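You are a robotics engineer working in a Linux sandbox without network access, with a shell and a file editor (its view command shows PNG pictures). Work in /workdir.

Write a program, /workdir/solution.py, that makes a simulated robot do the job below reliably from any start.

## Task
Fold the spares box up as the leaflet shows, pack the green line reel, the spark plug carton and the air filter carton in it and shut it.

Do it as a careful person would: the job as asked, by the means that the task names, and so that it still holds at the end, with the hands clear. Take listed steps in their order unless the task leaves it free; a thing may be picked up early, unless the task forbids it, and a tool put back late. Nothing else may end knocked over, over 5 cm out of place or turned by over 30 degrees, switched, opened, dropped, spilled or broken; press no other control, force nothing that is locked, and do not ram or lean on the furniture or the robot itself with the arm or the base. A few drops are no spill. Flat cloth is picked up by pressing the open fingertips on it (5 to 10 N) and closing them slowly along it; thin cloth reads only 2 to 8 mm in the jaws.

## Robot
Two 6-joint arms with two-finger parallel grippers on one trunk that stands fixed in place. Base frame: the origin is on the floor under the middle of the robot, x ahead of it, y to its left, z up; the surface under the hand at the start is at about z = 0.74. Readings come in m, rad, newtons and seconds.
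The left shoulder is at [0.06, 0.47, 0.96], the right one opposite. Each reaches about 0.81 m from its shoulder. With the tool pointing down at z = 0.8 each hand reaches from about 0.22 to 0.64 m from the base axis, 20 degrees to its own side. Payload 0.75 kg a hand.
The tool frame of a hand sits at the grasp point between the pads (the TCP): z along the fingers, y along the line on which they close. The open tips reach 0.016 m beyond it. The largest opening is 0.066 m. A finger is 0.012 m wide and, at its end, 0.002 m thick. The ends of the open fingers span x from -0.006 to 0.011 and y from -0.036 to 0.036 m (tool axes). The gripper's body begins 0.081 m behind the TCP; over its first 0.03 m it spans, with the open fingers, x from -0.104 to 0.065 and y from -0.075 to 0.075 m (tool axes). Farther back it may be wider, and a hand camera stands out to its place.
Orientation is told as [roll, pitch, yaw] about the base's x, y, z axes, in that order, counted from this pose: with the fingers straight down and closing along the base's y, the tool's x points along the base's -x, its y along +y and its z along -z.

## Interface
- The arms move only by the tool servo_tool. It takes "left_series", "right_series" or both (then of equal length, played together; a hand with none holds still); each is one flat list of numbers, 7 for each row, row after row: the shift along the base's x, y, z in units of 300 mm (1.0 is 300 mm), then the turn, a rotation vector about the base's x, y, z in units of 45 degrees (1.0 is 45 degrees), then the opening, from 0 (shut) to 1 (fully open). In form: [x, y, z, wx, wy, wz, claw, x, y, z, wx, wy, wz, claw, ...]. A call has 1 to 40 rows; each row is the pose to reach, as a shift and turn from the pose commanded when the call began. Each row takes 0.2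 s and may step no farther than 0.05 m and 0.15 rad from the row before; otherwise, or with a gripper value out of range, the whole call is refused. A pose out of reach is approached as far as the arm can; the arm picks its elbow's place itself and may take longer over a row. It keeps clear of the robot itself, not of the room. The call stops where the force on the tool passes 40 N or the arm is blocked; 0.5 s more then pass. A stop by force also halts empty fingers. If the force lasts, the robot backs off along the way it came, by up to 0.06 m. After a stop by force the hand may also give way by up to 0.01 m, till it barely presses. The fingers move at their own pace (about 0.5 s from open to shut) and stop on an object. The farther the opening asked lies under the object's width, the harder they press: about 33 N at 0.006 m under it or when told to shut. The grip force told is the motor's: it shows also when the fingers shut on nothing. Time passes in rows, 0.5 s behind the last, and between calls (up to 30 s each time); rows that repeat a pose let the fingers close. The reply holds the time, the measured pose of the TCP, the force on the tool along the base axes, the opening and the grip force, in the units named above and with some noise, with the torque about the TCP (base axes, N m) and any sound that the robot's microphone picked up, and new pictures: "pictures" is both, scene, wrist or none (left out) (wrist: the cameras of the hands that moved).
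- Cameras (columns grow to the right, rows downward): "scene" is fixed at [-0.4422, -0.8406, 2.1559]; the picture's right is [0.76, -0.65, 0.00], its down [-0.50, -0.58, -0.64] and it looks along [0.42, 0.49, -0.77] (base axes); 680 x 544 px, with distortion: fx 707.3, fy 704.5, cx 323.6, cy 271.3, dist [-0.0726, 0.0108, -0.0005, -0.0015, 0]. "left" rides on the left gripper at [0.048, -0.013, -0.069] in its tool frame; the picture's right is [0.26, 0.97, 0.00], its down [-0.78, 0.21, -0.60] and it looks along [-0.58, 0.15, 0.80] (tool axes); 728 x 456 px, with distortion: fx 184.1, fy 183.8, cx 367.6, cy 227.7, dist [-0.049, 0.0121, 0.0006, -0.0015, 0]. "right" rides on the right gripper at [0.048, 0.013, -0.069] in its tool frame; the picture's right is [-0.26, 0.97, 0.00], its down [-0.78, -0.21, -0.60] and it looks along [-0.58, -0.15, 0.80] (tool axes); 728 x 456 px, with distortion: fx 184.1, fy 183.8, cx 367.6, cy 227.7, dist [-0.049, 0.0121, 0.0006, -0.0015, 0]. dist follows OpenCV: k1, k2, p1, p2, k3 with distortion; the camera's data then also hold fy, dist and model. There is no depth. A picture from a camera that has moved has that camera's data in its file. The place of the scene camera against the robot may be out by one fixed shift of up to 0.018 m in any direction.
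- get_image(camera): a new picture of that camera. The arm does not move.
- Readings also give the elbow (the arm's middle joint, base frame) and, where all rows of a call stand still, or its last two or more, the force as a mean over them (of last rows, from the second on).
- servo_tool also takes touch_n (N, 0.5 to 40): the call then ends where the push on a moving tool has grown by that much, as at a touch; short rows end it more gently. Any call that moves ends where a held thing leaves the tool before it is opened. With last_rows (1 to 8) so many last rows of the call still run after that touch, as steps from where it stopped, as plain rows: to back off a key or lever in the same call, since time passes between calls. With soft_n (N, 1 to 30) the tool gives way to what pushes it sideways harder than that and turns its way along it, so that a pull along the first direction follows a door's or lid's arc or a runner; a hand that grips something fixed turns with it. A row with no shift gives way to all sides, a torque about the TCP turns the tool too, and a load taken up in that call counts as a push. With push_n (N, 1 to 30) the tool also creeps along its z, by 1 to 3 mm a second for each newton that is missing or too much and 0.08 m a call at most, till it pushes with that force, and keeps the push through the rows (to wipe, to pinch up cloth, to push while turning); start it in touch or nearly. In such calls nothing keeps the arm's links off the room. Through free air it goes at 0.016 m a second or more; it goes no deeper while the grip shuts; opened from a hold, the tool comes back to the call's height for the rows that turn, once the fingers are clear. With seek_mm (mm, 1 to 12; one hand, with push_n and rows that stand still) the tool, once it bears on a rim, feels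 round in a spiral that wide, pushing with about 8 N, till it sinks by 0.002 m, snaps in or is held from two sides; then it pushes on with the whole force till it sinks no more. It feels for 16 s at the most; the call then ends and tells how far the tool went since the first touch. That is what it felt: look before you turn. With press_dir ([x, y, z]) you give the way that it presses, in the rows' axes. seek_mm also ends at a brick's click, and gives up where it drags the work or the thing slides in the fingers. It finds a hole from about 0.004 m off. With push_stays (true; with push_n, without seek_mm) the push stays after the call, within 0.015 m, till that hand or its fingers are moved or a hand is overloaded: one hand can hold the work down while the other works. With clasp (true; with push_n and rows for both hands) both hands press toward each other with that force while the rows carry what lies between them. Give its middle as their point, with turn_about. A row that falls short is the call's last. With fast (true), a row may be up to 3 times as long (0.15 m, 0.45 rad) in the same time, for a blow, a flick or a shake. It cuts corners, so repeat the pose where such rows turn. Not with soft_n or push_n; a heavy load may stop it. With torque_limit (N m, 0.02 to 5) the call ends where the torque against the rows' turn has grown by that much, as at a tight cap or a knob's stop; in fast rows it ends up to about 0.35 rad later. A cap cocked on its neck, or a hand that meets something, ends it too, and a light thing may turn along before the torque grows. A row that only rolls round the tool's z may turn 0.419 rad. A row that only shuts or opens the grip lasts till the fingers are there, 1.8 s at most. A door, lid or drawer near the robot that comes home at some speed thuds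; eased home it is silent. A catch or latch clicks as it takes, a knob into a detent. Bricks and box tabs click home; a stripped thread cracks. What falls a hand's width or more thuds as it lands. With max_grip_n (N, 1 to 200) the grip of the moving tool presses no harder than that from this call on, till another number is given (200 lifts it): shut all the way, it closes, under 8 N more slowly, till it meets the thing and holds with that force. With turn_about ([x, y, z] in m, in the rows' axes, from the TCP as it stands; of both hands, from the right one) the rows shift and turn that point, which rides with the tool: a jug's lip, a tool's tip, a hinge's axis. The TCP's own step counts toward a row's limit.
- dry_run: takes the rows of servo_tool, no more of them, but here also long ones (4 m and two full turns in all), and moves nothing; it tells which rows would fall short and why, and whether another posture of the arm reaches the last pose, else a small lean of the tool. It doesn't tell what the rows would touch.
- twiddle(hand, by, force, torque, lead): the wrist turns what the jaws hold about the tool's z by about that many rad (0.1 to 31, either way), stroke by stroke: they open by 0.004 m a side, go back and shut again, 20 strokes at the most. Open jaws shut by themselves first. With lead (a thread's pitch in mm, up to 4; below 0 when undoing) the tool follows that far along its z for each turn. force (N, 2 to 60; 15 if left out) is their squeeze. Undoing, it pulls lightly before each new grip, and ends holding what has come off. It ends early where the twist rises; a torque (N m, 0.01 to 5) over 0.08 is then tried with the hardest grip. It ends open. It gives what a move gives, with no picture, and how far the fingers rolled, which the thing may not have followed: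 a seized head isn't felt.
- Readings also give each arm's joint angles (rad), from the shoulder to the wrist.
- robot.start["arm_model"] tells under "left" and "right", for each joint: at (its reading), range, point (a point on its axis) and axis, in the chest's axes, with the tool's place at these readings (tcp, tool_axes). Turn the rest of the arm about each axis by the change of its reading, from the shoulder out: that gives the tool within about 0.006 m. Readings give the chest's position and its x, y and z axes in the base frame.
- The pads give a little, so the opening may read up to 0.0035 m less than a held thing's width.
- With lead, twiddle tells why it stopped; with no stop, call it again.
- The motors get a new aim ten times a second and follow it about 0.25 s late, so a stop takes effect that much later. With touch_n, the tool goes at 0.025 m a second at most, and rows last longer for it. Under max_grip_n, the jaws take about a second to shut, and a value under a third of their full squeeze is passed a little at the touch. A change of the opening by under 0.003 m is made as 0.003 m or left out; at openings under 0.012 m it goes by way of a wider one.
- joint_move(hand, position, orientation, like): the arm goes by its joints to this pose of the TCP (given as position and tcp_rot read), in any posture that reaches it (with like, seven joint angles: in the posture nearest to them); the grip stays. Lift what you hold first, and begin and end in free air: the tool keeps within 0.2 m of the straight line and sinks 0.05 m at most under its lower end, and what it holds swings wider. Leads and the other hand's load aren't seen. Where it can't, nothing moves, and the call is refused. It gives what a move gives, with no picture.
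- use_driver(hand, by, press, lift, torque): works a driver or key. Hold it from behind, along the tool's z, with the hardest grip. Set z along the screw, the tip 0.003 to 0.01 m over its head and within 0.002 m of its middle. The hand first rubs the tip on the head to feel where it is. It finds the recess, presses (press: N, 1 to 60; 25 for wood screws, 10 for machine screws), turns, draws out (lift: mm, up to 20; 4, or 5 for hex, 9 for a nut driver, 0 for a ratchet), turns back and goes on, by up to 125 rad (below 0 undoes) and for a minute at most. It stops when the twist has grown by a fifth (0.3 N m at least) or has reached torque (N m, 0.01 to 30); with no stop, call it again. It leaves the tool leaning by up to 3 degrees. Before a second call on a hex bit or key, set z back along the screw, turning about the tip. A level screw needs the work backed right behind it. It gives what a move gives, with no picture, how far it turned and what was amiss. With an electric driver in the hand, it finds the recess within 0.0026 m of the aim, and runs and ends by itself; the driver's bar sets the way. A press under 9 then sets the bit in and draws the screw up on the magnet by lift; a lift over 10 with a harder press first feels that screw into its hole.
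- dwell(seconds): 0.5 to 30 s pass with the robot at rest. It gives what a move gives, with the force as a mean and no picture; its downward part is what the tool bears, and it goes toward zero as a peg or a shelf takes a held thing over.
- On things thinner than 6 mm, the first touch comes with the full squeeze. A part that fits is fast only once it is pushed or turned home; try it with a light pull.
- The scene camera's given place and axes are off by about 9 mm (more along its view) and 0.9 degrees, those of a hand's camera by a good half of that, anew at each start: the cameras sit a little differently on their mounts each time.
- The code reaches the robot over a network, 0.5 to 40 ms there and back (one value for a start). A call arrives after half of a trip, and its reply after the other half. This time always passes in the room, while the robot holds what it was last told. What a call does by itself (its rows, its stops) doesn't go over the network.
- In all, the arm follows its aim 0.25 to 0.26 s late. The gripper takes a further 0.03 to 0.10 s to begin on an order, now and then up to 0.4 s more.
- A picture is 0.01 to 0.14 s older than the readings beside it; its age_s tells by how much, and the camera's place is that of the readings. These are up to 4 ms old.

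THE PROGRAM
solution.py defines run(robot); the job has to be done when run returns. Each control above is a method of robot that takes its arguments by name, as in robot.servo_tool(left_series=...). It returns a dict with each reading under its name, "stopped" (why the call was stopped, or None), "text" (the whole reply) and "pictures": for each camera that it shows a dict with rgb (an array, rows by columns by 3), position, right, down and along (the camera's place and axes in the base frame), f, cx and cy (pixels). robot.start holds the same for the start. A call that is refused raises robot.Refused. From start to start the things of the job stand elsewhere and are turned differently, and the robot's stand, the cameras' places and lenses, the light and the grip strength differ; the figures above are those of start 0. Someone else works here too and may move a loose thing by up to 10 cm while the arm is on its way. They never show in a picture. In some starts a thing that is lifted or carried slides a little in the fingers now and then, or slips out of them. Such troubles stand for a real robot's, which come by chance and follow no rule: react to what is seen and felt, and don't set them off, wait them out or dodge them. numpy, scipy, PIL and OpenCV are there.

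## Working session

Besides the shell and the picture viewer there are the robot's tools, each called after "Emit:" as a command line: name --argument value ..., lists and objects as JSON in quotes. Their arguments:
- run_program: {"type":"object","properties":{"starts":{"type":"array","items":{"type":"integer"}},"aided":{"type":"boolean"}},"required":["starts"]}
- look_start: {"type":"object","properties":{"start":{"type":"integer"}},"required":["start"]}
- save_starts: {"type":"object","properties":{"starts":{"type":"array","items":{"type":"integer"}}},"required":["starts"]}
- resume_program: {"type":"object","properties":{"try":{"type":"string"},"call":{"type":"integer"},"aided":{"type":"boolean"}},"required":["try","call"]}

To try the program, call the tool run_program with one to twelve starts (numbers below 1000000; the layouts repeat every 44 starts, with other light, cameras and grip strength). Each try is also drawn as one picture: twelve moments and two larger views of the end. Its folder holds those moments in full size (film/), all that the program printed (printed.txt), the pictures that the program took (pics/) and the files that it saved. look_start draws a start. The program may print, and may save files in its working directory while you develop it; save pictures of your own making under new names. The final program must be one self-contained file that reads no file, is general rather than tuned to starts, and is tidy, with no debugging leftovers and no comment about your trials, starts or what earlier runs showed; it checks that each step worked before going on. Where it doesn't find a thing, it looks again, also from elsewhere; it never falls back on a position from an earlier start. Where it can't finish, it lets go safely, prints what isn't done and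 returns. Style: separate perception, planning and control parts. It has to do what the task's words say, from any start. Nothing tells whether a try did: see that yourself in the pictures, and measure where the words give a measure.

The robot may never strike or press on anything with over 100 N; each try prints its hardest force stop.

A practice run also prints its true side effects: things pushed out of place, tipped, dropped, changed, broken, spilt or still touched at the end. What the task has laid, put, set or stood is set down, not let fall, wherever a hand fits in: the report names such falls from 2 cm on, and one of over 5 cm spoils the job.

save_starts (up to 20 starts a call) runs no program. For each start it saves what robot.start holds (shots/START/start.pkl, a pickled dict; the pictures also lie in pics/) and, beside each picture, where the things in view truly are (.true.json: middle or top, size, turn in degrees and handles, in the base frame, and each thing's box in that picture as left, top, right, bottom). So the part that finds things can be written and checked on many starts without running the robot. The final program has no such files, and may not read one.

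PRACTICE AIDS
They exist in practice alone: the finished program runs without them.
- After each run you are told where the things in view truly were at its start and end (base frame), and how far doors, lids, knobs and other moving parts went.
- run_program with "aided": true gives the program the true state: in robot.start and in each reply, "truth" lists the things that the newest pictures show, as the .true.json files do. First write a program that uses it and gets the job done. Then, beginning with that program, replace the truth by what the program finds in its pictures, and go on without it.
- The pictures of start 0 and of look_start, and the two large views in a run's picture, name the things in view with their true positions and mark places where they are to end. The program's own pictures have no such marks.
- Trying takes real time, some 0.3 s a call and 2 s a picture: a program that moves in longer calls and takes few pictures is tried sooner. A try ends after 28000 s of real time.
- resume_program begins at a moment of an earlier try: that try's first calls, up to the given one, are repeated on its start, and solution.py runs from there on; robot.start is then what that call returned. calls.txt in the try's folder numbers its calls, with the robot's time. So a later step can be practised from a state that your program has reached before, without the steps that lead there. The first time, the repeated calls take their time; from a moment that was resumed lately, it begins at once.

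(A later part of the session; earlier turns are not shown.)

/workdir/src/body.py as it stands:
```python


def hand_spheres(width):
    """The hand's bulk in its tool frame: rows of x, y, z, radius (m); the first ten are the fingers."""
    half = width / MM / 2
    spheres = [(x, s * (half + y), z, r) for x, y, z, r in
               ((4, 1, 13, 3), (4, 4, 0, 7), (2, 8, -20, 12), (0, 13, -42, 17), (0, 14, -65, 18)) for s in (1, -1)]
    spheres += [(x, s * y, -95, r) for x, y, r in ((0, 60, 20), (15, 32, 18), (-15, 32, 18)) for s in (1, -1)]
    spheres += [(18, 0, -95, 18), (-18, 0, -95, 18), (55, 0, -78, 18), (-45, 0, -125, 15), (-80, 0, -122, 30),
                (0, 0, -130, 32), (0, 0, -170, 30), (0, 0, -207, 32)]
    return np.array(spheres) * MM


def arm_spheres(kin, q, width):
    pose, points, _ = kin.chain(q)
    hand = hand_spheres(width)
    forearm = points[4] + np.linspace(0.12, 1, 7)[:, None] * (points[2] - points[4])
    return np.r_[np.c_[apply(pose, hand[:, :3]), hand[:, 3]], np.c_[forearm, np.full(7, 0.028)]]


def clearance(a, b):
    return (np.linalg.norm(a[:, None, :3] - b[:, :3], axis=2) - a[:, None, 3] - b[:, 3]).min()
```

```bash
cd /workdir; ls; ls x src runs | head -120; cat mk.sh
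```

```text
__pycache__
lib.py
mk.sh
pics
rect.py
runs
shots
solution.py
src
start0
summ.py
t1.py
t10.py
t11.py
t12.py
t2.py
t3.py
t4.py
t5.py
t6.py
t7.py
t8.py
t9.py
tools.py
tri.py
v
x
runs:
004_start4
005_start4
006_start4
006_start9
007_start4
008_start4
009_start4
010_start15
011_start4
012_start4
013_start8
014_start8
015_start8
016_start8
017_start8
018_start8
019_start8
020_start8
021_start8
022_start8
023_start8
024_start8
025_start8
026_start8
027_start8
028_start8
029_start8
030_start8
031_start8
032_start8
033_start8
034_start8
035_start8
036_start8
037_start8
038_start8
039_start8
040_start8
041_start8
042_start8
043_start8
044_start8
045_start8
046_start8
047_start8

src:
arm.py
body.py
geom.py
kin.py
percep.py

x:
base.py
base2.py
e1.py
e10.py
e11.py
e12.py
e13.py
e14.py
e15.py
e2.py
e3.py
e4.py
e5.py
e6.py
e7.py
e8.py
e9.py
ops.py
ops2.py
#!/bin/bash
cd /workdir; cat src/geom.py src/percep.py src/kin.py src/arm.py src/body.py x/base2.py "$@" > solution.py; python3 -m py_compile solution.py
```

```bash
cd /workdir; cat x/ops2.py; echo ------; cat x/base2.py; echo ------; cat x/e14.py; echo ------; cat x/e15.py; echo -----; cat lib.py
```

```text
def lean(az,th,yaw=0):
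    a=np.radians(az); return rot(vec(-np.sin(a),np.cos(a),0)*np.radians(th))@rpy(0,0,yaw)
def tilt(R,d,t): return rot(vec(-d[1],d[0],0)*np.radians(t))@R
def sync(g,h):
    a=g.arm[h]; a.aim=a.q.copy(); C=a.kin.forward(a.q+a.sag+a.SLACK*a.heading)
    g.took(g.r.joint_move(hand=h,position=list(C[:3,3]),orientation=list(Rotation.from_matrix(C[:3,:3]@TOOL_DOWN).as_euler('xyz')),like=g.last[h+'_joint angles'])); a.command=C; a.aim=a.q.copy()
def release(g,h,dz=.07,w=None):
    a=g.arm[h]; w=a.opening if w is None else w; n=int(np.ceil(dz/.025))
    g.took(g.r.servo_tool(**{h+'_series':[x for i in range(1,n+1) for x in(0,0,dz*i/n/.3,0,0,0,w/.066)]},pictures='none')); q=a.q; a.opening=w
    up=np.linalg.solve(a.kin.jacobian(q)[1],vec(0,0,1,0,0,0)); a.heading=np.sign(up); sync(g,h)
STIFF=vec(90,330,230,50,120,10)
def give(g,h,F):
    a=g.arm[h]; J=a.kin.jacobian(a.q)[1]; Jt=J[:3]+np.cross(J[3:].T,a.pose[:3,:3]@TIP).T
    return Jt@((Jt.T@vec(*F))/STIFF)
def toward(g,h,p,extra=0,yaw=None,least=0,flip=False):
    """box-axes rotation leaning toward the shoulder as much as reach needs"""
    s=vec(.06,.47 if h=='left' else -.47)-apply(g.box,vec(*p,0)*MM)[:2]; r=np.linalg.norm(s)
    az=np.degrees(np.arctan2(*(g.box[:2,:2].T@s)[::-1])); th=max(least,np.degrees(np.arcsin(max(0,r-.585)/.223)))+extra
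    return lean(az,th,az-180*(not flip) if yaw is None else yaw)
def anchor(g,h,p,R,w=50,N=22,cal=True,z=1.35,side=(0,0)):
    g.go(**{h:[g.P((*p,80),R,w)]},free=True)
    if cal: g.calib(h)
    g.go(**{h:[g.P((*p,z+10),R,w)]},free=True); g.go(**{h:[g.P((*p,z-2),R,w)]},step=.005); F=g.box[:3,:3]@vec(*side,-N); d=unit(give(g,h,F))
    g.go(**{h:[g.P((*p,z-2),R,w)]*4},push_n=float(min(30,F@d)),push_stays=True,press_dir=list(d)); g.show(h,'anchor')
def drag(g,target,pl=(0,95),pr=(0,-150)):
    b0=g.box; Rl=toward(g,'left',pl,least=15); Rr=toward(g,'right',pr,least=10,yaw=0); H={'left':(pl,Rl),'right':(pr,Rr)}; off={}
    g.go(**{h:[g.P((*p,70),R,0)] for h,(p,R) in H.items()},free=True)
    for h in H: g.calib(h)
    g.go(**{h:[g.P((*p,10),R,0)] for h,(p,R) in H.items()},free=True)
    def at(h,b):
        p,R=H[h]; T=g.P((*p,1.35),R,0)[0]; T[:3,3]+=apply(b,vec(*p,0)*MM)-apply(g.box,vec(*p,0)*MM)+give(g,h,(0,0,-9)); return T,0
    g.go(**{h:[at(h,b0)] for h in H},step=.005); [g.show(h) for h in H]
    g.go(**{h:[at(h,between(b0,target,s)) for s in np.linspace(0,1,9)[1:]] for h in H},pics='wrist'); aim=target
    for i in range(3):
        d,r=gap(g.box,target); g.angles()
        if d<.005 and r<.03: break
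        aim=target@inverse(g.box)@aim; g.go(**{h:[at(h,aim)] for h in H},pics='wrist',step=.008)
    for h in H: release(g,h)

def fold(g,h,name,hinge,d,L,R0,R1=None,shift=(0,0),F=13,peaks=(175,),w=66,w1=30,tries=4,hold=0,lift_only=False):
    hinge,d,shift=vec(*hinge),vec(*d),vec(*shift); f=-1 if (R0[:2,1]@d)>0 else 1; R1=R0 if R1 is None else R1; r=L-9
    def P(x,z,F=0,N=0,s=0):
        T,ww=g.P((*(hinge+shift*s-d*x),z),between(frame(R0),frame(R1),s)[:3,:3],w+(w1-w)*s,f); T[:3,3]+=give(g,h,g.box[:3,:3]@vec(*d*F,-N)); return T,ww
    g.go(**{h:[P(L,60)]},free=True)
    for k in range(tries):
        g.calib(h); a0=np.radians(max(0,g.ang[name])); c,z0=L*np.cos(a0)+1.35*np.sin(a0),L*np.sin(a0); print('   before %.0f'%g.ang[name])
        g.settle(h,*P(c+5,8+z0))
        if z0>6:
            if lift_only: return
            break
        g.go(**{h:[P(c+4,-4.5)]},step=.004); zt=max(-4.,apply(g.inbox(h),TIP+vec(0,f*w*MM/2,0))[2]*1000); Fk=F+3*k
        g.go(**{h:[P(c-2,zt-1,3)]*3+[P(c-4,zt,Fk,4)]*3},step=.008); x=(apply(g.inbox(h),TIP+vec(0,f*w*MM/2,0))[:2]*1000-hinge)@-d; print('   zt %.1f x-c %.1f'%(zt,x-c),g.arm[h].force)
        g.go(**{h:[P(L*np.cos(a)-4,L*np.sin(a)-z0+zt,Fk) for a in np.arange(a0+.07,.95,.07)]},step=.008)
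        g.go(**{h:[P(L+4,L*.75+3),P(L+4,55)]},step=.015,free=False)
    else: g.save(); raise SystemExit
    low=max(z0-12,0); way=[P(c+5,low),P(c,low,2)]
    way+=[P(L*np.cos(a),min(r,L*np.sin(a)-z0+low),5) for a in np.arange(a0,1.5,.14)]+[P(1.35,r,4)]
    g.go(**{h:way},step=.008); last=90
    for peak in peaks:
        g.go(**{h:[P(r*np.cos(a)+1.35*np.sin(a),r*np.sin(a)-1.35*np.cos(a),5*np.sin(a),-6*np.cos(a),min(1,(np.degrees(a)-90)/40)) for a in np.radians(np.arange(peak,last,-10)[::-1])]},step=.008,pics='wrist'); g.show(h,'p%d'%peak); g.angles(); last=peak
    for k in range(int(np.ceil(hold/30))): g.r.dwell(seconds=min(30,hold))
    g.go(**{h:[P(-r*.8,r*.6,s=1),P(-r*.4,r,s=1),P(-r*.2,L+10,s=1),P(-r*.2,80,s=1)]},pics='wrist'); g.angles('set')

def stance(g,h,p,least=15,t=0,d=(1,0),yaw=None):
    """closing along box x, leaning to own side as much as reach needs"""
    sg=1 if h=='left' else -1
    for th in range(least,50,2):
        R=tilt(tilt(rpy(0,0,90*sg if yaw is None else yaw),(0,sg),th),d,t); w=apply(g.box,vec(*p,0)*MM-R[:,2]*.223)
        if np.hypot(w[0]-.06,w[1]-.47*sg)<.585: break
    return R
def item(g,name):
    return [x for n,r in [(0,g.s0)]+[(0,g.r.start)]+g.log for x in r.get('truth') or [] if x['name']==name][-1]
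def W(p,R,w): return frame(R,vec(*p)-R@TIP),w*MM
def carry(g,name,to,yaw_to,z_to=.74,lean_to=0,over=.05):
    h='left'; t=item(g,name); x,y,_=t['centre']; size=t['size'][1]*1000; yaw=-90 if 'reel' in name else (t['yaw']+170)%180-170
    R=rpy(0,0,yaw); g.go(left=[W((x,y,.83),R,66)],free=True); g.calib(h); t=item(g,name); x,y,_=t['centre']
    g.settle(h,*W((x,y,.775),R,66)); g.go(left=[W((x,y,.747),R,66)],step=.008)
    g.arm[h].opening=0; g.go(left=[(None,0)]*6,max_grip_n=7); w=g.arm[h].width*1000; z=apply(g.true(h),TIP)[2]-.74
    R2=tilt(rpy(0,0,yaw_to),(0,1),lean_to)
    g.go(left=[W((x,y,.74+z+over),R,0),W((*to,.74+z+over),R2,0)],free=True); g.settle(h,*W((*to,z_to+z+.012),R2,0)); g.go(left=[W((*to,z_to+z-.002),R2,0)],step=.005)
    g.arm[h].opening=(w+14)*MM; g.go(left=[(None,min(.066,(w+14)*MM))]*3+[W((*to,.83),R2,min(66,w+14))],max_grip_n=200,pics='wrist'); t=item(g,name); print('  ',name,'w %.1f z %.1f'%(w,z*1000),t['centre'],t['yaw'],t['tilt'])
def away(g,h): 
    sg=1 if h=='left' else -1; g.go(**{h:[W((.36,.17*sg,.85),tilt(rpy(0,0,90*sg),(0,sg),15),66)]})
def job(g,name,hinge,d,L,spot,peak,shift=(0,0),t=-12,least=8,h='right',R=None,**kw):
    o='left' if h=='right' else 'right'; d=vec(*d); e=vec(*hinge)-d*L
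    R=stance(g,h,e+d*33,least,t,d) if R is None else R
    away(g,o); g.go(**{h:[g.P((*(e+d*20),85),R,66)]},free=True)
    anchor(g,o,spot,stance(g,o,spot,18),w=60,N=26,side=-5*d)
    fold(g,h,name,hinge,d,L,R,shift=shift,peaks=(peak,),hold=5,**kw); release(g,o)
def trial(g,h,name,hinge,d,L,R0,F,N=3,stages=(10,20,35),w=66):
    hinge,d=vec(*hinge),vec(*d); f=-1 if (R0[:2,1]@d)>0 else 1
    def P(x,z,F=0,N=0):
        T,ww=g.P((*(hinge-d*x),z),R0,w,f); T[:3,3]+=give(g,h,g.box[:3,:3]@vec(*d*F,-N)); return T,ww
    def look(tag):
        b=g.box; E=g.E[h]; g.calib(h); g.show(h,'%s a=%.1f lid %.1f'%(tag,g.ang[name],g.ang['lid'])); g.E[h]=E; g.box=b
    g.go(**{h:[P(L,60)]},free=True); g.calib(h); a0=np.radians(max(0,g.ang[name])); c,z0=L*np.cos(a0)+1.35*np.sin(a0),L*np.sin(a0)
    g.settle(h,*P(c+4,8+z0)); g.go(**{h:[P(c+4,-1.3,0,N)]},step=.004); look('down'); print(give(g,h,vec(*d*F,0))*1000,give(g,h,(0,0,-N))*1000)
    g.go(**{h:[P(c,-1.3,2,N)]},step=.008); look('touch'); g.go(**{h:[P(c,-1.3,F,N)]},step=.008); look('in'); last=np.degrees(a0)
    for top in stages:
        if top<last+2: continue
        g.go(**{h:[P(L*np.cos(a),L*np.sin(a)-z0-1.3,F) for a in np.radians(np.arange(top,last,-4)[::-1])]}); last=top; look('a%d'%top)
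        if g.ang[name]<top-14: break
    g.go(**{h:[P(L+8,L*np.sin(np.radians(last))+5)]},step=.015); g.go(**{h:[P(L+8,60)]},pics='wrist'); g.angles('set')


def ear(g,h,end,s,peaks,r=33,hold=4,high=25,side=84):
    """end=+1 front, -1 back"""
    name=('front ear' if end>0 else 'back ear',s); a=g.arm[h]; turn=s*end; az=-50 if h=='left' else 50
    yaw=min((-270,-90,90,270),key=lambda y:abs(y+turn*75-az)); R0=rot(vec(0,s*np.pi/2,0))@rpy(0,0,yaw)
    def P(e,w=0,up=0,side=side):
        F=panel_frames({('side',s):side,name:e})[name]; p=apply(F,vec(s*(81.5+high),end*(68.3+r),0)*MM)*1000
        return g.P(p+UP*up,F[:3,:3]@R0,w)
    g.go(**{h:[P(0,40,55)]},free=True); g.calib(h); e0=g.ang[name]; g.settle(h,*P(e0,30,0,g.ang['side',s])); a.opening=0
    g.go(**{h:[(None,0)]*3},max_grip_n=200); last=e0
    for peak in peaks:
        b=g.box; g.go(**{h:[P(e) for e in np.arange(peak,last,-7)[::-1]]},turn=.14,pics='wrist'); g.show(h); g.angles('e%d w %.1f'%(peak,a.width*1000)); last=peak
    g.r.dwell(seconds=hold); g.go(**{h:[P(e) for e in np.arange(peak,85,-7)]+[P(85,25)]*3+[P(85,25,55)]},turn=.14,pics='wrist'); g.angles('set')
------

import pickle
np.set_printoptions(precision=1,suppress=True,linewidth=200)
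def rpy(r=0,p=0,y=0): return Rotation.from_euler('xyz',[r,p,y],degrees=True).as_matrix()@TOOL_DOWN
TIP=vec(.0042,0,.016)
class Rig:
    told={}; say=False; strict=True
    def __init__(s,robot,start=None):
        s.r=robot; s.last=robot.start; s.n=0; s.log=[]; s.data=[]
        s0=robot.start if start is None else pickle.load(open('/workdir/shots/%d/start.pkl'%start,'rb'))
        s.s0=s0; s.arm={h:Arm(h,s0) for h in('left','right')}
        s.E={h:np.eye(4) for h in s.arm}; s.ang={}; s.mount={}; s.box=None
        for h,a in s.arm.items():
            v=View(s0['pictures'][h]); s.mount[h],q=fit_mount(v,inverse(a.pose)@v.pose,.066)
            if q<.8: print('mount',h,q)
        s.update()
        r=robot.start if 'left_position' in robot.start else robot.dwell(seconds=.5)
        for h,a in s.arm.items():
            a.read(r); a.command,a.aim,a.opening=a.pose.copy(),a.q.copy(),min(a.width,.066)
        for h in s.arm:
            s.took(robot.joint_move(hand=h,position=r[h+'_position'],orientation=r[h+'_tcp_rot'],like=r[h+'_joint angles']))
        s.update()
    def __getstate__(s): return {k:v for k,v in s.__dict__.items() if k not in('r','log')}
    def update(s):
        for x in s.last.get('truth') or []:
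            if x['name']=='spares box': s.box=frame(rot([0,0,np.radians(x['yaw']-180)]),[*x['centre'][:2],.7414]); s.tb=x
            if 'now' in x:
                n=x['name'][11:]; sg=1 if n.startswith('left') else -1 if n.startswith('right') else 0
                n={'front wall':'front','wall top':'top','inner wall':'inner','back wall':'back','lid flap':'flap','lid wing':'wing'}.get(n.split(' ',1)[1] if sg else n,n.split(' ',1)[1] if sg else n)
                s.ang[(n,sg) if sg else n]=x['now']
    def took(s,r):
        s.last=r; s.n+=1
        for a in s.arm.values(): a.read(r)
        if r.get('pictures'): s.log.append((s.n,r)); s.update()
        if 'sound' in r: print('   SOUND',s.n,r['sound'])
        return r
    def true(s,h): return s.arm[h].pose@s.E[h]
    def inbox(s,h): return inverse(s.box)@s.true(h)
    def P(s,p,R,w=0,finger=0):
        """pose (world) with finger tip at box point p (mm); R in box axes"""
        R=s.box[:3,:3]@R
        return frame(R,apply(s.box,vec(*p)*MM)-R@(TIP+vec(0,finger*w*MM/2,0))),w*MM
    def go(s,left=None,right=None,step=0.03,turn=0.11,pics='none',free=False,**kw):
        rows={}
        for h,way in(('left',left),('right',right)):
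            if way is None: continue
            a=s.arm[h]; T=a.kin.forward(a.aim); w=a.opening; q=a.aim; Q=[];W=[]
            for T2,w2 in way:
                T2=T if T2 is None else T2@inverse(s.E[h]); w2=w if w2 is None else w2
                d,r=gap(T,T2); n=max(1,int(np.ceil(d/step)),int(np.ceil(r/turn)))
                for i in range(1,n+1):
                    q,miss=a.kin.solve(between(T,T2,i/n),q)
                    if miss>.005 and i==n: print('   IK miss',h,round(miss,3))
                    Q.append(q); W.append(w+(w2-w)*i/n)
                T,w=T2,w2
            rows[h]=a.rows(Q,W)
        n=max(len(r) for r in rows.values())
        for r in rows.values(): r+= [r[-1]]*(n-len(r))
        S=lambda h,i: arm_spheres(s.arm[h].kin,rows[h][i][2] if h in rows else s.arm[h].q,rows[h][i][1] if h in rows else s.arm[h].width)
        c=min(clearance(S('left',i),S('right',i)) for i in range(n))
        if c<.012: print('   NEAR',s.n+1,'%.0f'%(c*1000))
        for k in range(0,n,40):
            args={}
            for h,r in rows.items():
                C=s.arm[h].command
                args[h+'_series']=[float(x) for T,w,_,_ in r[k:k+40] for x in(*((T[:3,3]-C[:3,3])/0.3),*(rotvec(T[:3,:3]@C[:3,:3].T)/(np.pi/4)),np.clip(w/FULL_OPENING,0,1))]
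            before={h:s.arm[h].q.copy() for h in rows}
            s.took(s.r.servo_tool(pictures=pics if k+40>=n else 'none',**args,**kw))
            st=s.last['stopped']
            for l in s.last['text'].split('\n'):
                if 'out of reach' in l:
                    print('   REACH',s.n,l[l.find(':')+1:][:110])
                    if s.strict: s.save(); raise SystemExit
            for h,r in rows.items():
                a=s.arm[h]; r=r[k:k+40]; C=a.command
                if st:
                    i=min(len(r),int(st.split('row ')[1].split()[0].strip(':,')))-1
                    a.opening,a.heading=r[i][1],r[i][3]; a.aim=a.q.copy()
                    if 'measured one' in st: a.command=a.pose.copy()
                    else:
                        A0=r[i-1][0] if i else C; B=r[i][0]; d=B[:3,3]-A0[:3,3]
                        a.command=between(A0,B,(a.pose[:3,3]-A0[:3,3])@d/max(d@d,1e-9))
                else:
                    a.command,a.opening,a.aim,a.heading=r[-1]
                    if free: a.learn_sag(before[h])
                    s.data.append((s.n,h,a.command.copy(),a.q.copy(),a.force.copy(),np.array(s.last[h+'_ft_torque']),a.heading.copy(),a.aim.copy()))
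            if st:
                if 'as much as was asked' not in st: print('   STOP',s.n,st[:110])
                break
        return s.last
    def settle(s,h,T,w=None,pics='none',n=2):
        a=s.arm[h]; s.go(**{h:[(T,w)]},free=True)
        for i in range(n):
            d,r=gap(s.true(h),T)
            if d<.0008 and r<.008: break
            a.rebase(); s.go(**{h:[(T,w)]},free=True)
    def pic(s,c):
        r=s.r.get_image(camera=c); s.n+=1; s.log.append((s.n,r)); l=s.last; s.last=r; s.update(); s.last=l; return r['pictures'][c]
    def calib(s,h):
        v=View(s.pic(h)); a=s.arm[h]; mount=s.mount[h]
        def E(x): return s.E[h]@frame(rot(x[3:]*.04),x[:3]*.008)
        f=fit_box(v,lambda x:(inverse(a.pose@E(x)@mount)@s.box,s.ang),6)
        if not f or f['support']<25: print('   no calib',s.n); return
        s.E[h]=E(f['x']); s.say and print(s.n,'calib',h,s.E[h][:3,3]*1000,np.degrees(rotvec(s.E[h][:3,:3])),f['support'],'%.2f'%f['rms'])
    def show(s,h,tag=''):
        a=s.arm[h]; T=s.inbox(h); t=[apply(T,TIP+vec(0,f*a.width/2,0))*1000 for f in(1,-1)]
        print(s.n,tag,h[0],'tips',t[0],t[1] if a.width>.002 else '','err',s.box[:3,:3].T@(a.pose-a.kin.forward(a.aim))[:3,3]*1000,'F',s.box[:3,:3].T@a.force)
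    def angles(s,tag=''):
        print('  ',s.n,tag,'box',s.tb['centre'],s.tb['yaw'],s.tb['tilt'],' '.join('%s=%.0f'%(k if isinstance(k,str) else k[0]+'+-'[k[1]<0],v) for k,v in s.ang.items() if abs(v)>1.6 and abs(v-s.told.get(k,0))>.9)); s.told=dict(s.ang)
    def save(s,name=None):
        pickle.dump(s.log,open('log.pkl','wb')); pickle.dump(s.data,open('data.pkl','wb'))
------
def run(robot):
    g=Rig(robot,8)
    g.go(left=[W((.42,.1,.86),rpy(0,0,-90),66)],pics='wrist'); g.calib('left'); carry(g,'air filter carton',(.42,.29),-90)
    drag(g,frame(np.eye(3),(.38,.0,.7414)))
    job(g,('wing',1),(77,-175),(-1,0),38,(-30,-145),175,shift=(0,-35))
    job(g,('wing',-1),(-77,-175),(1,0),38,(10,-145),175,shift=(0,-35),t=-8)
    job(g,'flap',(0,-249.5),(0,1),36.8,(0,-135),180,R=tilt(rpy(0,0,0),(0,1),-20))
    job(g,('side',1),(81.5,-50),(-1,0),45.5,(-50,-25),152,shift=(0,-5),least=12)
    job(g,('side',-1),(-81.5,-10),(1,0),45.5,(30,15),152,shift=(0,-45),t=-8,least=15)
    g.pic('scene'); g.save()
------
def run(robot):
    g=Rig(robot,8); g.pic('left'); release(g,'right'); g.told=dict(g.ang)
    away(g,'left'); anchor(g,'right',(0,-45),stance(g,'right',(0,-45),25),w=60,N=20)
    for s in(1,-1): ear(g,'left',1,s,(70,150))
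    g.pic('scene'); g.save()
-----
import sys
for f in ['src/geom.py','src/percep.py','src/kin.py','src/arm.py','src/body.py','x/base2.py','x/ops.py']: exec(open('/workdir/'+f).read())
```

```bash
cd /workdir; cat src/geom.py; echo ------; cat src/kin.py; echo ------; cat src/arm.py; echo ------; cat src/body.py
```

```text
import numpy as np
import cv2
from scipy.spatial.transform import Rotation

MM = 1e-3
UP = np.array([0., 0., 1.])


def vec(*values):
    return np.array(values, float)


def unit(v):
    return v / np.linalg.norm(v)


def rot(rotvec):
    return cv2.Rodrigues(np.asarray(rotvec, float))[0]


def rotvec(matrix):
    return Rotation.from_matrix(matrix).as_rotvec()


def frame(rotation=np.eye(3), origin=(0, 0, 0)):
    out = np.eye(4)
    out[:3, :3], out[:3, 3] = rotation, origin
    return out


def apply(transform, points):
    return np.asarray(points, float) @ transform[:3, :3].T + transform[:3, 3]


def inverse(transform):
    return frame(transform[:3, :3].T, -transform[:3, :3].T @ transform[:3, 3])


def turn_about(point, rotation_vector):
    rotation = rot(rotation_vector)
    return frame(rotation, point - rotation @ point)


# The blank, in mm: x across, y towards the front wall, z up from the card's mid-plane.
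CARD = 2.7


def both_halves(half):
    return half + [(-x, y) for x, y in reversed(half)]


def blank_panels():
    """name -> (parent, point on the crease, direction away from the crease, outline)."""
    panels = {
        'base': (None, None, None, both_halves([(81.5, -71.6), (81.5, 71.6)])),
        'front': ('base', (0, 71.6), (0, 1), both_halves([(83, 71.6), (83, 115.5), (79, 115.5), (79, 116.5)])),
        'top': ('front', (0, 116.5), (0, 1), both_halves([(79, 116.5), (79, 123.5)])),
        'inner': ('top', (0, 123.5), (0, 1), both_halves(
            [(79, 123.5), (76.5, 165), (62, 165), (60.5, 168), (30.5, 168), (29, 165)])),
        'back': ('base', (0, -71.6), (0, -1), both_halves([(83, -116.5), (83, -71.6)])),
        'lid': ('back', (0, -116.5), (0, -1), both_halves([(79, -249.5), (79, -243), (77, -243), (77, -116.5)])),
        'flap': ('lid', (0, -249.5), (0, -1), both_halves([(61.5, -286.3), (73, -249.5)])),
    }
    for s in (1, -1):
        def mirror(points):
            return [(s * x, y) for x, y in points][::s]
        panels['side', s] = ('base', (s * 81.5, 0), (s, 0), mirror(
            [(81.5, -68.3), (127, -68.3), (127, 68.3), (81.5, 68.3)]))
        panels['front ear', s] = (('side', s), (0, 68.3), (0, 1), mirror(
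            [(85, 68.3), (126, 68.3), (126, 106), (116, 126.3), (85, 126.3)]))
        panels['back ear', s] = (('side', s), (0, -68.3), (0, -1), mirror(
            [(85, -120.3), (116, -120.3), (126, -100), (126, -68.3), (85, -68.3)]))
        panels['wing', s] = ('lid', (s * 77, 0), (s, 0), mirror(
            [(77, -243), (115, -228), (115, -162), (107.5, -147), (98.5, -135), (88, -126), (77, -122)]))
    return panels


PANELS = blank_panels()


def panel_frames(angles):
    """Each panel's flat coordinates -> box frame (m), for crease angles in degrees."""
    frames = {}
    for name, (parent, point, away, _) in PANELS.items():
        if parent is None:
            frames[name] = np.eye(4)
        else:
            axis = vec(away[1], -away[0], 0) * np.radians(angles.get(name, 0))
            frames[name] = frames[parent] @ turn_about(vec(*point, 0) * MM, axis)
    return frames
------


class Kinematics:
    """One arm's six turning joints, from the model that the robot tells."""

    USED = [0, 1, 3, 4, 5, 6]

    def __init__(self, model, chest):
        self.home = np.array(model['at'], float)[self.USED]
        self.limits = np.array(model['range'], float)[self.USED]
        self.points = apply(chest, np.array(model['point'], float)[self.USED])
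        self.axes = np.array([chest[:3, :3] @ unit(np.array(model['axis'][i], float)) for i in self.USED])
        u, _, vt = np.linalg.svd(np.array(model['tool_axes'], float).T)
        self.tool = chest @ frame(u @ vt, model['tcp'])

    def chain(self, q):
        """The tool's pose, and each joint's point and axis."""
        place, points, axes = np.eye(4), [], []
        for point, axis, change in zip(self.points, self.axes, q - self.home):
            points.append(apply(place, point))
            axes.append(place[:3, :3] @ axis)
            place = place @ turn_about(point, axis * change)
        return place @ self.tool, np.array(points), np.array(axes)

    def forward(self, q):
        return self.chain(q)[0]

    def jacobian(self, q):
        pose, points, axes = self.chain(q)
        return pose, np.r_[np.cross(axes, pose[:3, 3] - points).T, axes.T]

    def solve(self, target, q):
        """Joint angles near q for the pose, and the distance by which they miss it."""
        for _ in range(40):
            pose, jacobian = self.jacobian(q)
            error = np.r_[target[:3, 3] - pose[:3, 3], rotvec(target[:3, :3] @ pose[:3, :3].T)]
            if np.abs(error).max() < 1e-5:
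                break
            step = np.linalg.solve(jacobian.T @ jacobian + 1e-5 * np.eye(6), jacobian.T @ error)
            q = np.clip(q + step / max(1., np.abs(step).max() / 0.4), *self.limits.T)
        return q, np.linalg.norm(error[:3]) + 0.1 * np.linalg.norm(error[3:])
------


TOOL_DOWN = np.diag([-1., 1., -1.])
FULL_OPENING = 0.066


def between(a, b, share):
    turn = rotvec(b[:3, :3] @ a[:3, :3].T)
    return frame(rot(turn * share) @ a[:3, :3], a[:3, 3] + (b[:3, 3] - a[:3, 3]) * share)


def gap(a, b):
    return np.linalg.norm(b[:3, 3] - a[:3, 3]), np.linalg.norm(rotvec(b[:3, :3] @ a[:3, :3].T))


class Arm:
    """Turns wanted poses into commands that make up for the joints' friction and sag."""

    SLACK = vec(5, 10.5, 8, 3.3, 2.6, 6.3) * 1e-3

    def __init__(self, name, start):
        self.name = name
        chest = frame(np.array(start['chest axes'], float).T, start['chest position'])
        self.kin = Kinematics(start['arm_model'][name], chest)
        self.read(start)
        self.command, self.aim = self.pose.copy(), self.q.copy()
        self.heading, self.sag = np.zeros(6), vec(0, -10, -4, 0, 0, 0) * 1e-3
        self.opening = min(self.width, FULL_OPENING)

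    def read(self, reply):
        turn = Rotation.from_euler('xyz', reply[self.name + '_tcp_rot']).as_matrix()
        self.pose = frame(turn @ TOOL_DOWN, reply[self.name + '_position'])
        self.q = self.kin.solve(self.pose, np.array(reply[self.name + '_joint angles'])[self.kin.USED])[0]
        self.width = reply[self.name + '_width']
        self.force = np.array(reply[self.name + '_contact_force'])

    def rows(self, joints, openings):
        """For each wanted posture: the pose to command, the opening, the posture and the joints' headings."""
        out, last, heading = [], self.aim, self.heading
        for q, opening in zip(joints, openings):
            heading = np.clip(heading + (q - last) / 1.5e-3, -1, 1)
            out.append((self.kin.forward(q + self.sag + self.SLACK * heading), opening, q, heading))
            last = q
        return out

    def learn_sag(self, before):
        """After a move through free air: joints that slid, or stuck short of their aim, tell their sag."""
        error = self.q - self.aim
        telling = ((self.q - before) * self.heading > 1.5e-3) | (error * self.heading < 0)
        self.sag -= 0.5 * telling * (np.abs(self.heading) > 0.9) * np.clip(error, -0.02, 0.02)

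    def rebase(self):
        """The next rows start from where the joints are, with no direction of travel."""
        self.aim, self.heading = self.q.copy(), np.zeros(6)
------


def hand_spheres(width):
    """The hand's bulk in its tool frame: rows of x, y, z, radius (m); the first ten are the fingers."""
    half = width / MM / 2
    spheres = [(x, s * (half + y), z, r) for x, y, z, r in
               ((4, 1, 13, 3), (4, 4, 0, 7), (2, 8, -20, 12), (0, 13, -42, 17), (0, 14, -65, 18)) for s in (1, -1)]
    spheres += [(x, s * y, -95, r) for x, y, r in ((0, 60, 20), (15, 32, 18), (-15, 32, 18)) for s in (1, -1)]
    spheres += [(18, 0, -95, 18), (-18, 0, -95, 18), (55, 0, -78, 18), (-45, 0, -125, 15), (-80, 0, -122, 30),
                (0, 0, -130, 32), (0, 0, -170, 30), (0, 0, -207, 32)]
    return np.array(spheres) * MM


def arm_spheres(kin, q, width):
    pose, points, _ = kin.chain(q)
    hand = hand_spheres(width)
    forearm = points[4] + np.linspace(0.12, 1, 7)[:, None] * (points[2] - points[4])
    return np.r_[np.c_[apply(pose, hand[:, :3]), hand[:, 3]], np.c_[forearm, np.full(7, 0.028)]]


def clearance(a, b):
    return (np.linalg.norm(a[:, None, :3] - b[:, :3], axis=2) - a[:, None, 3] - b[:, 3]).min()
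```

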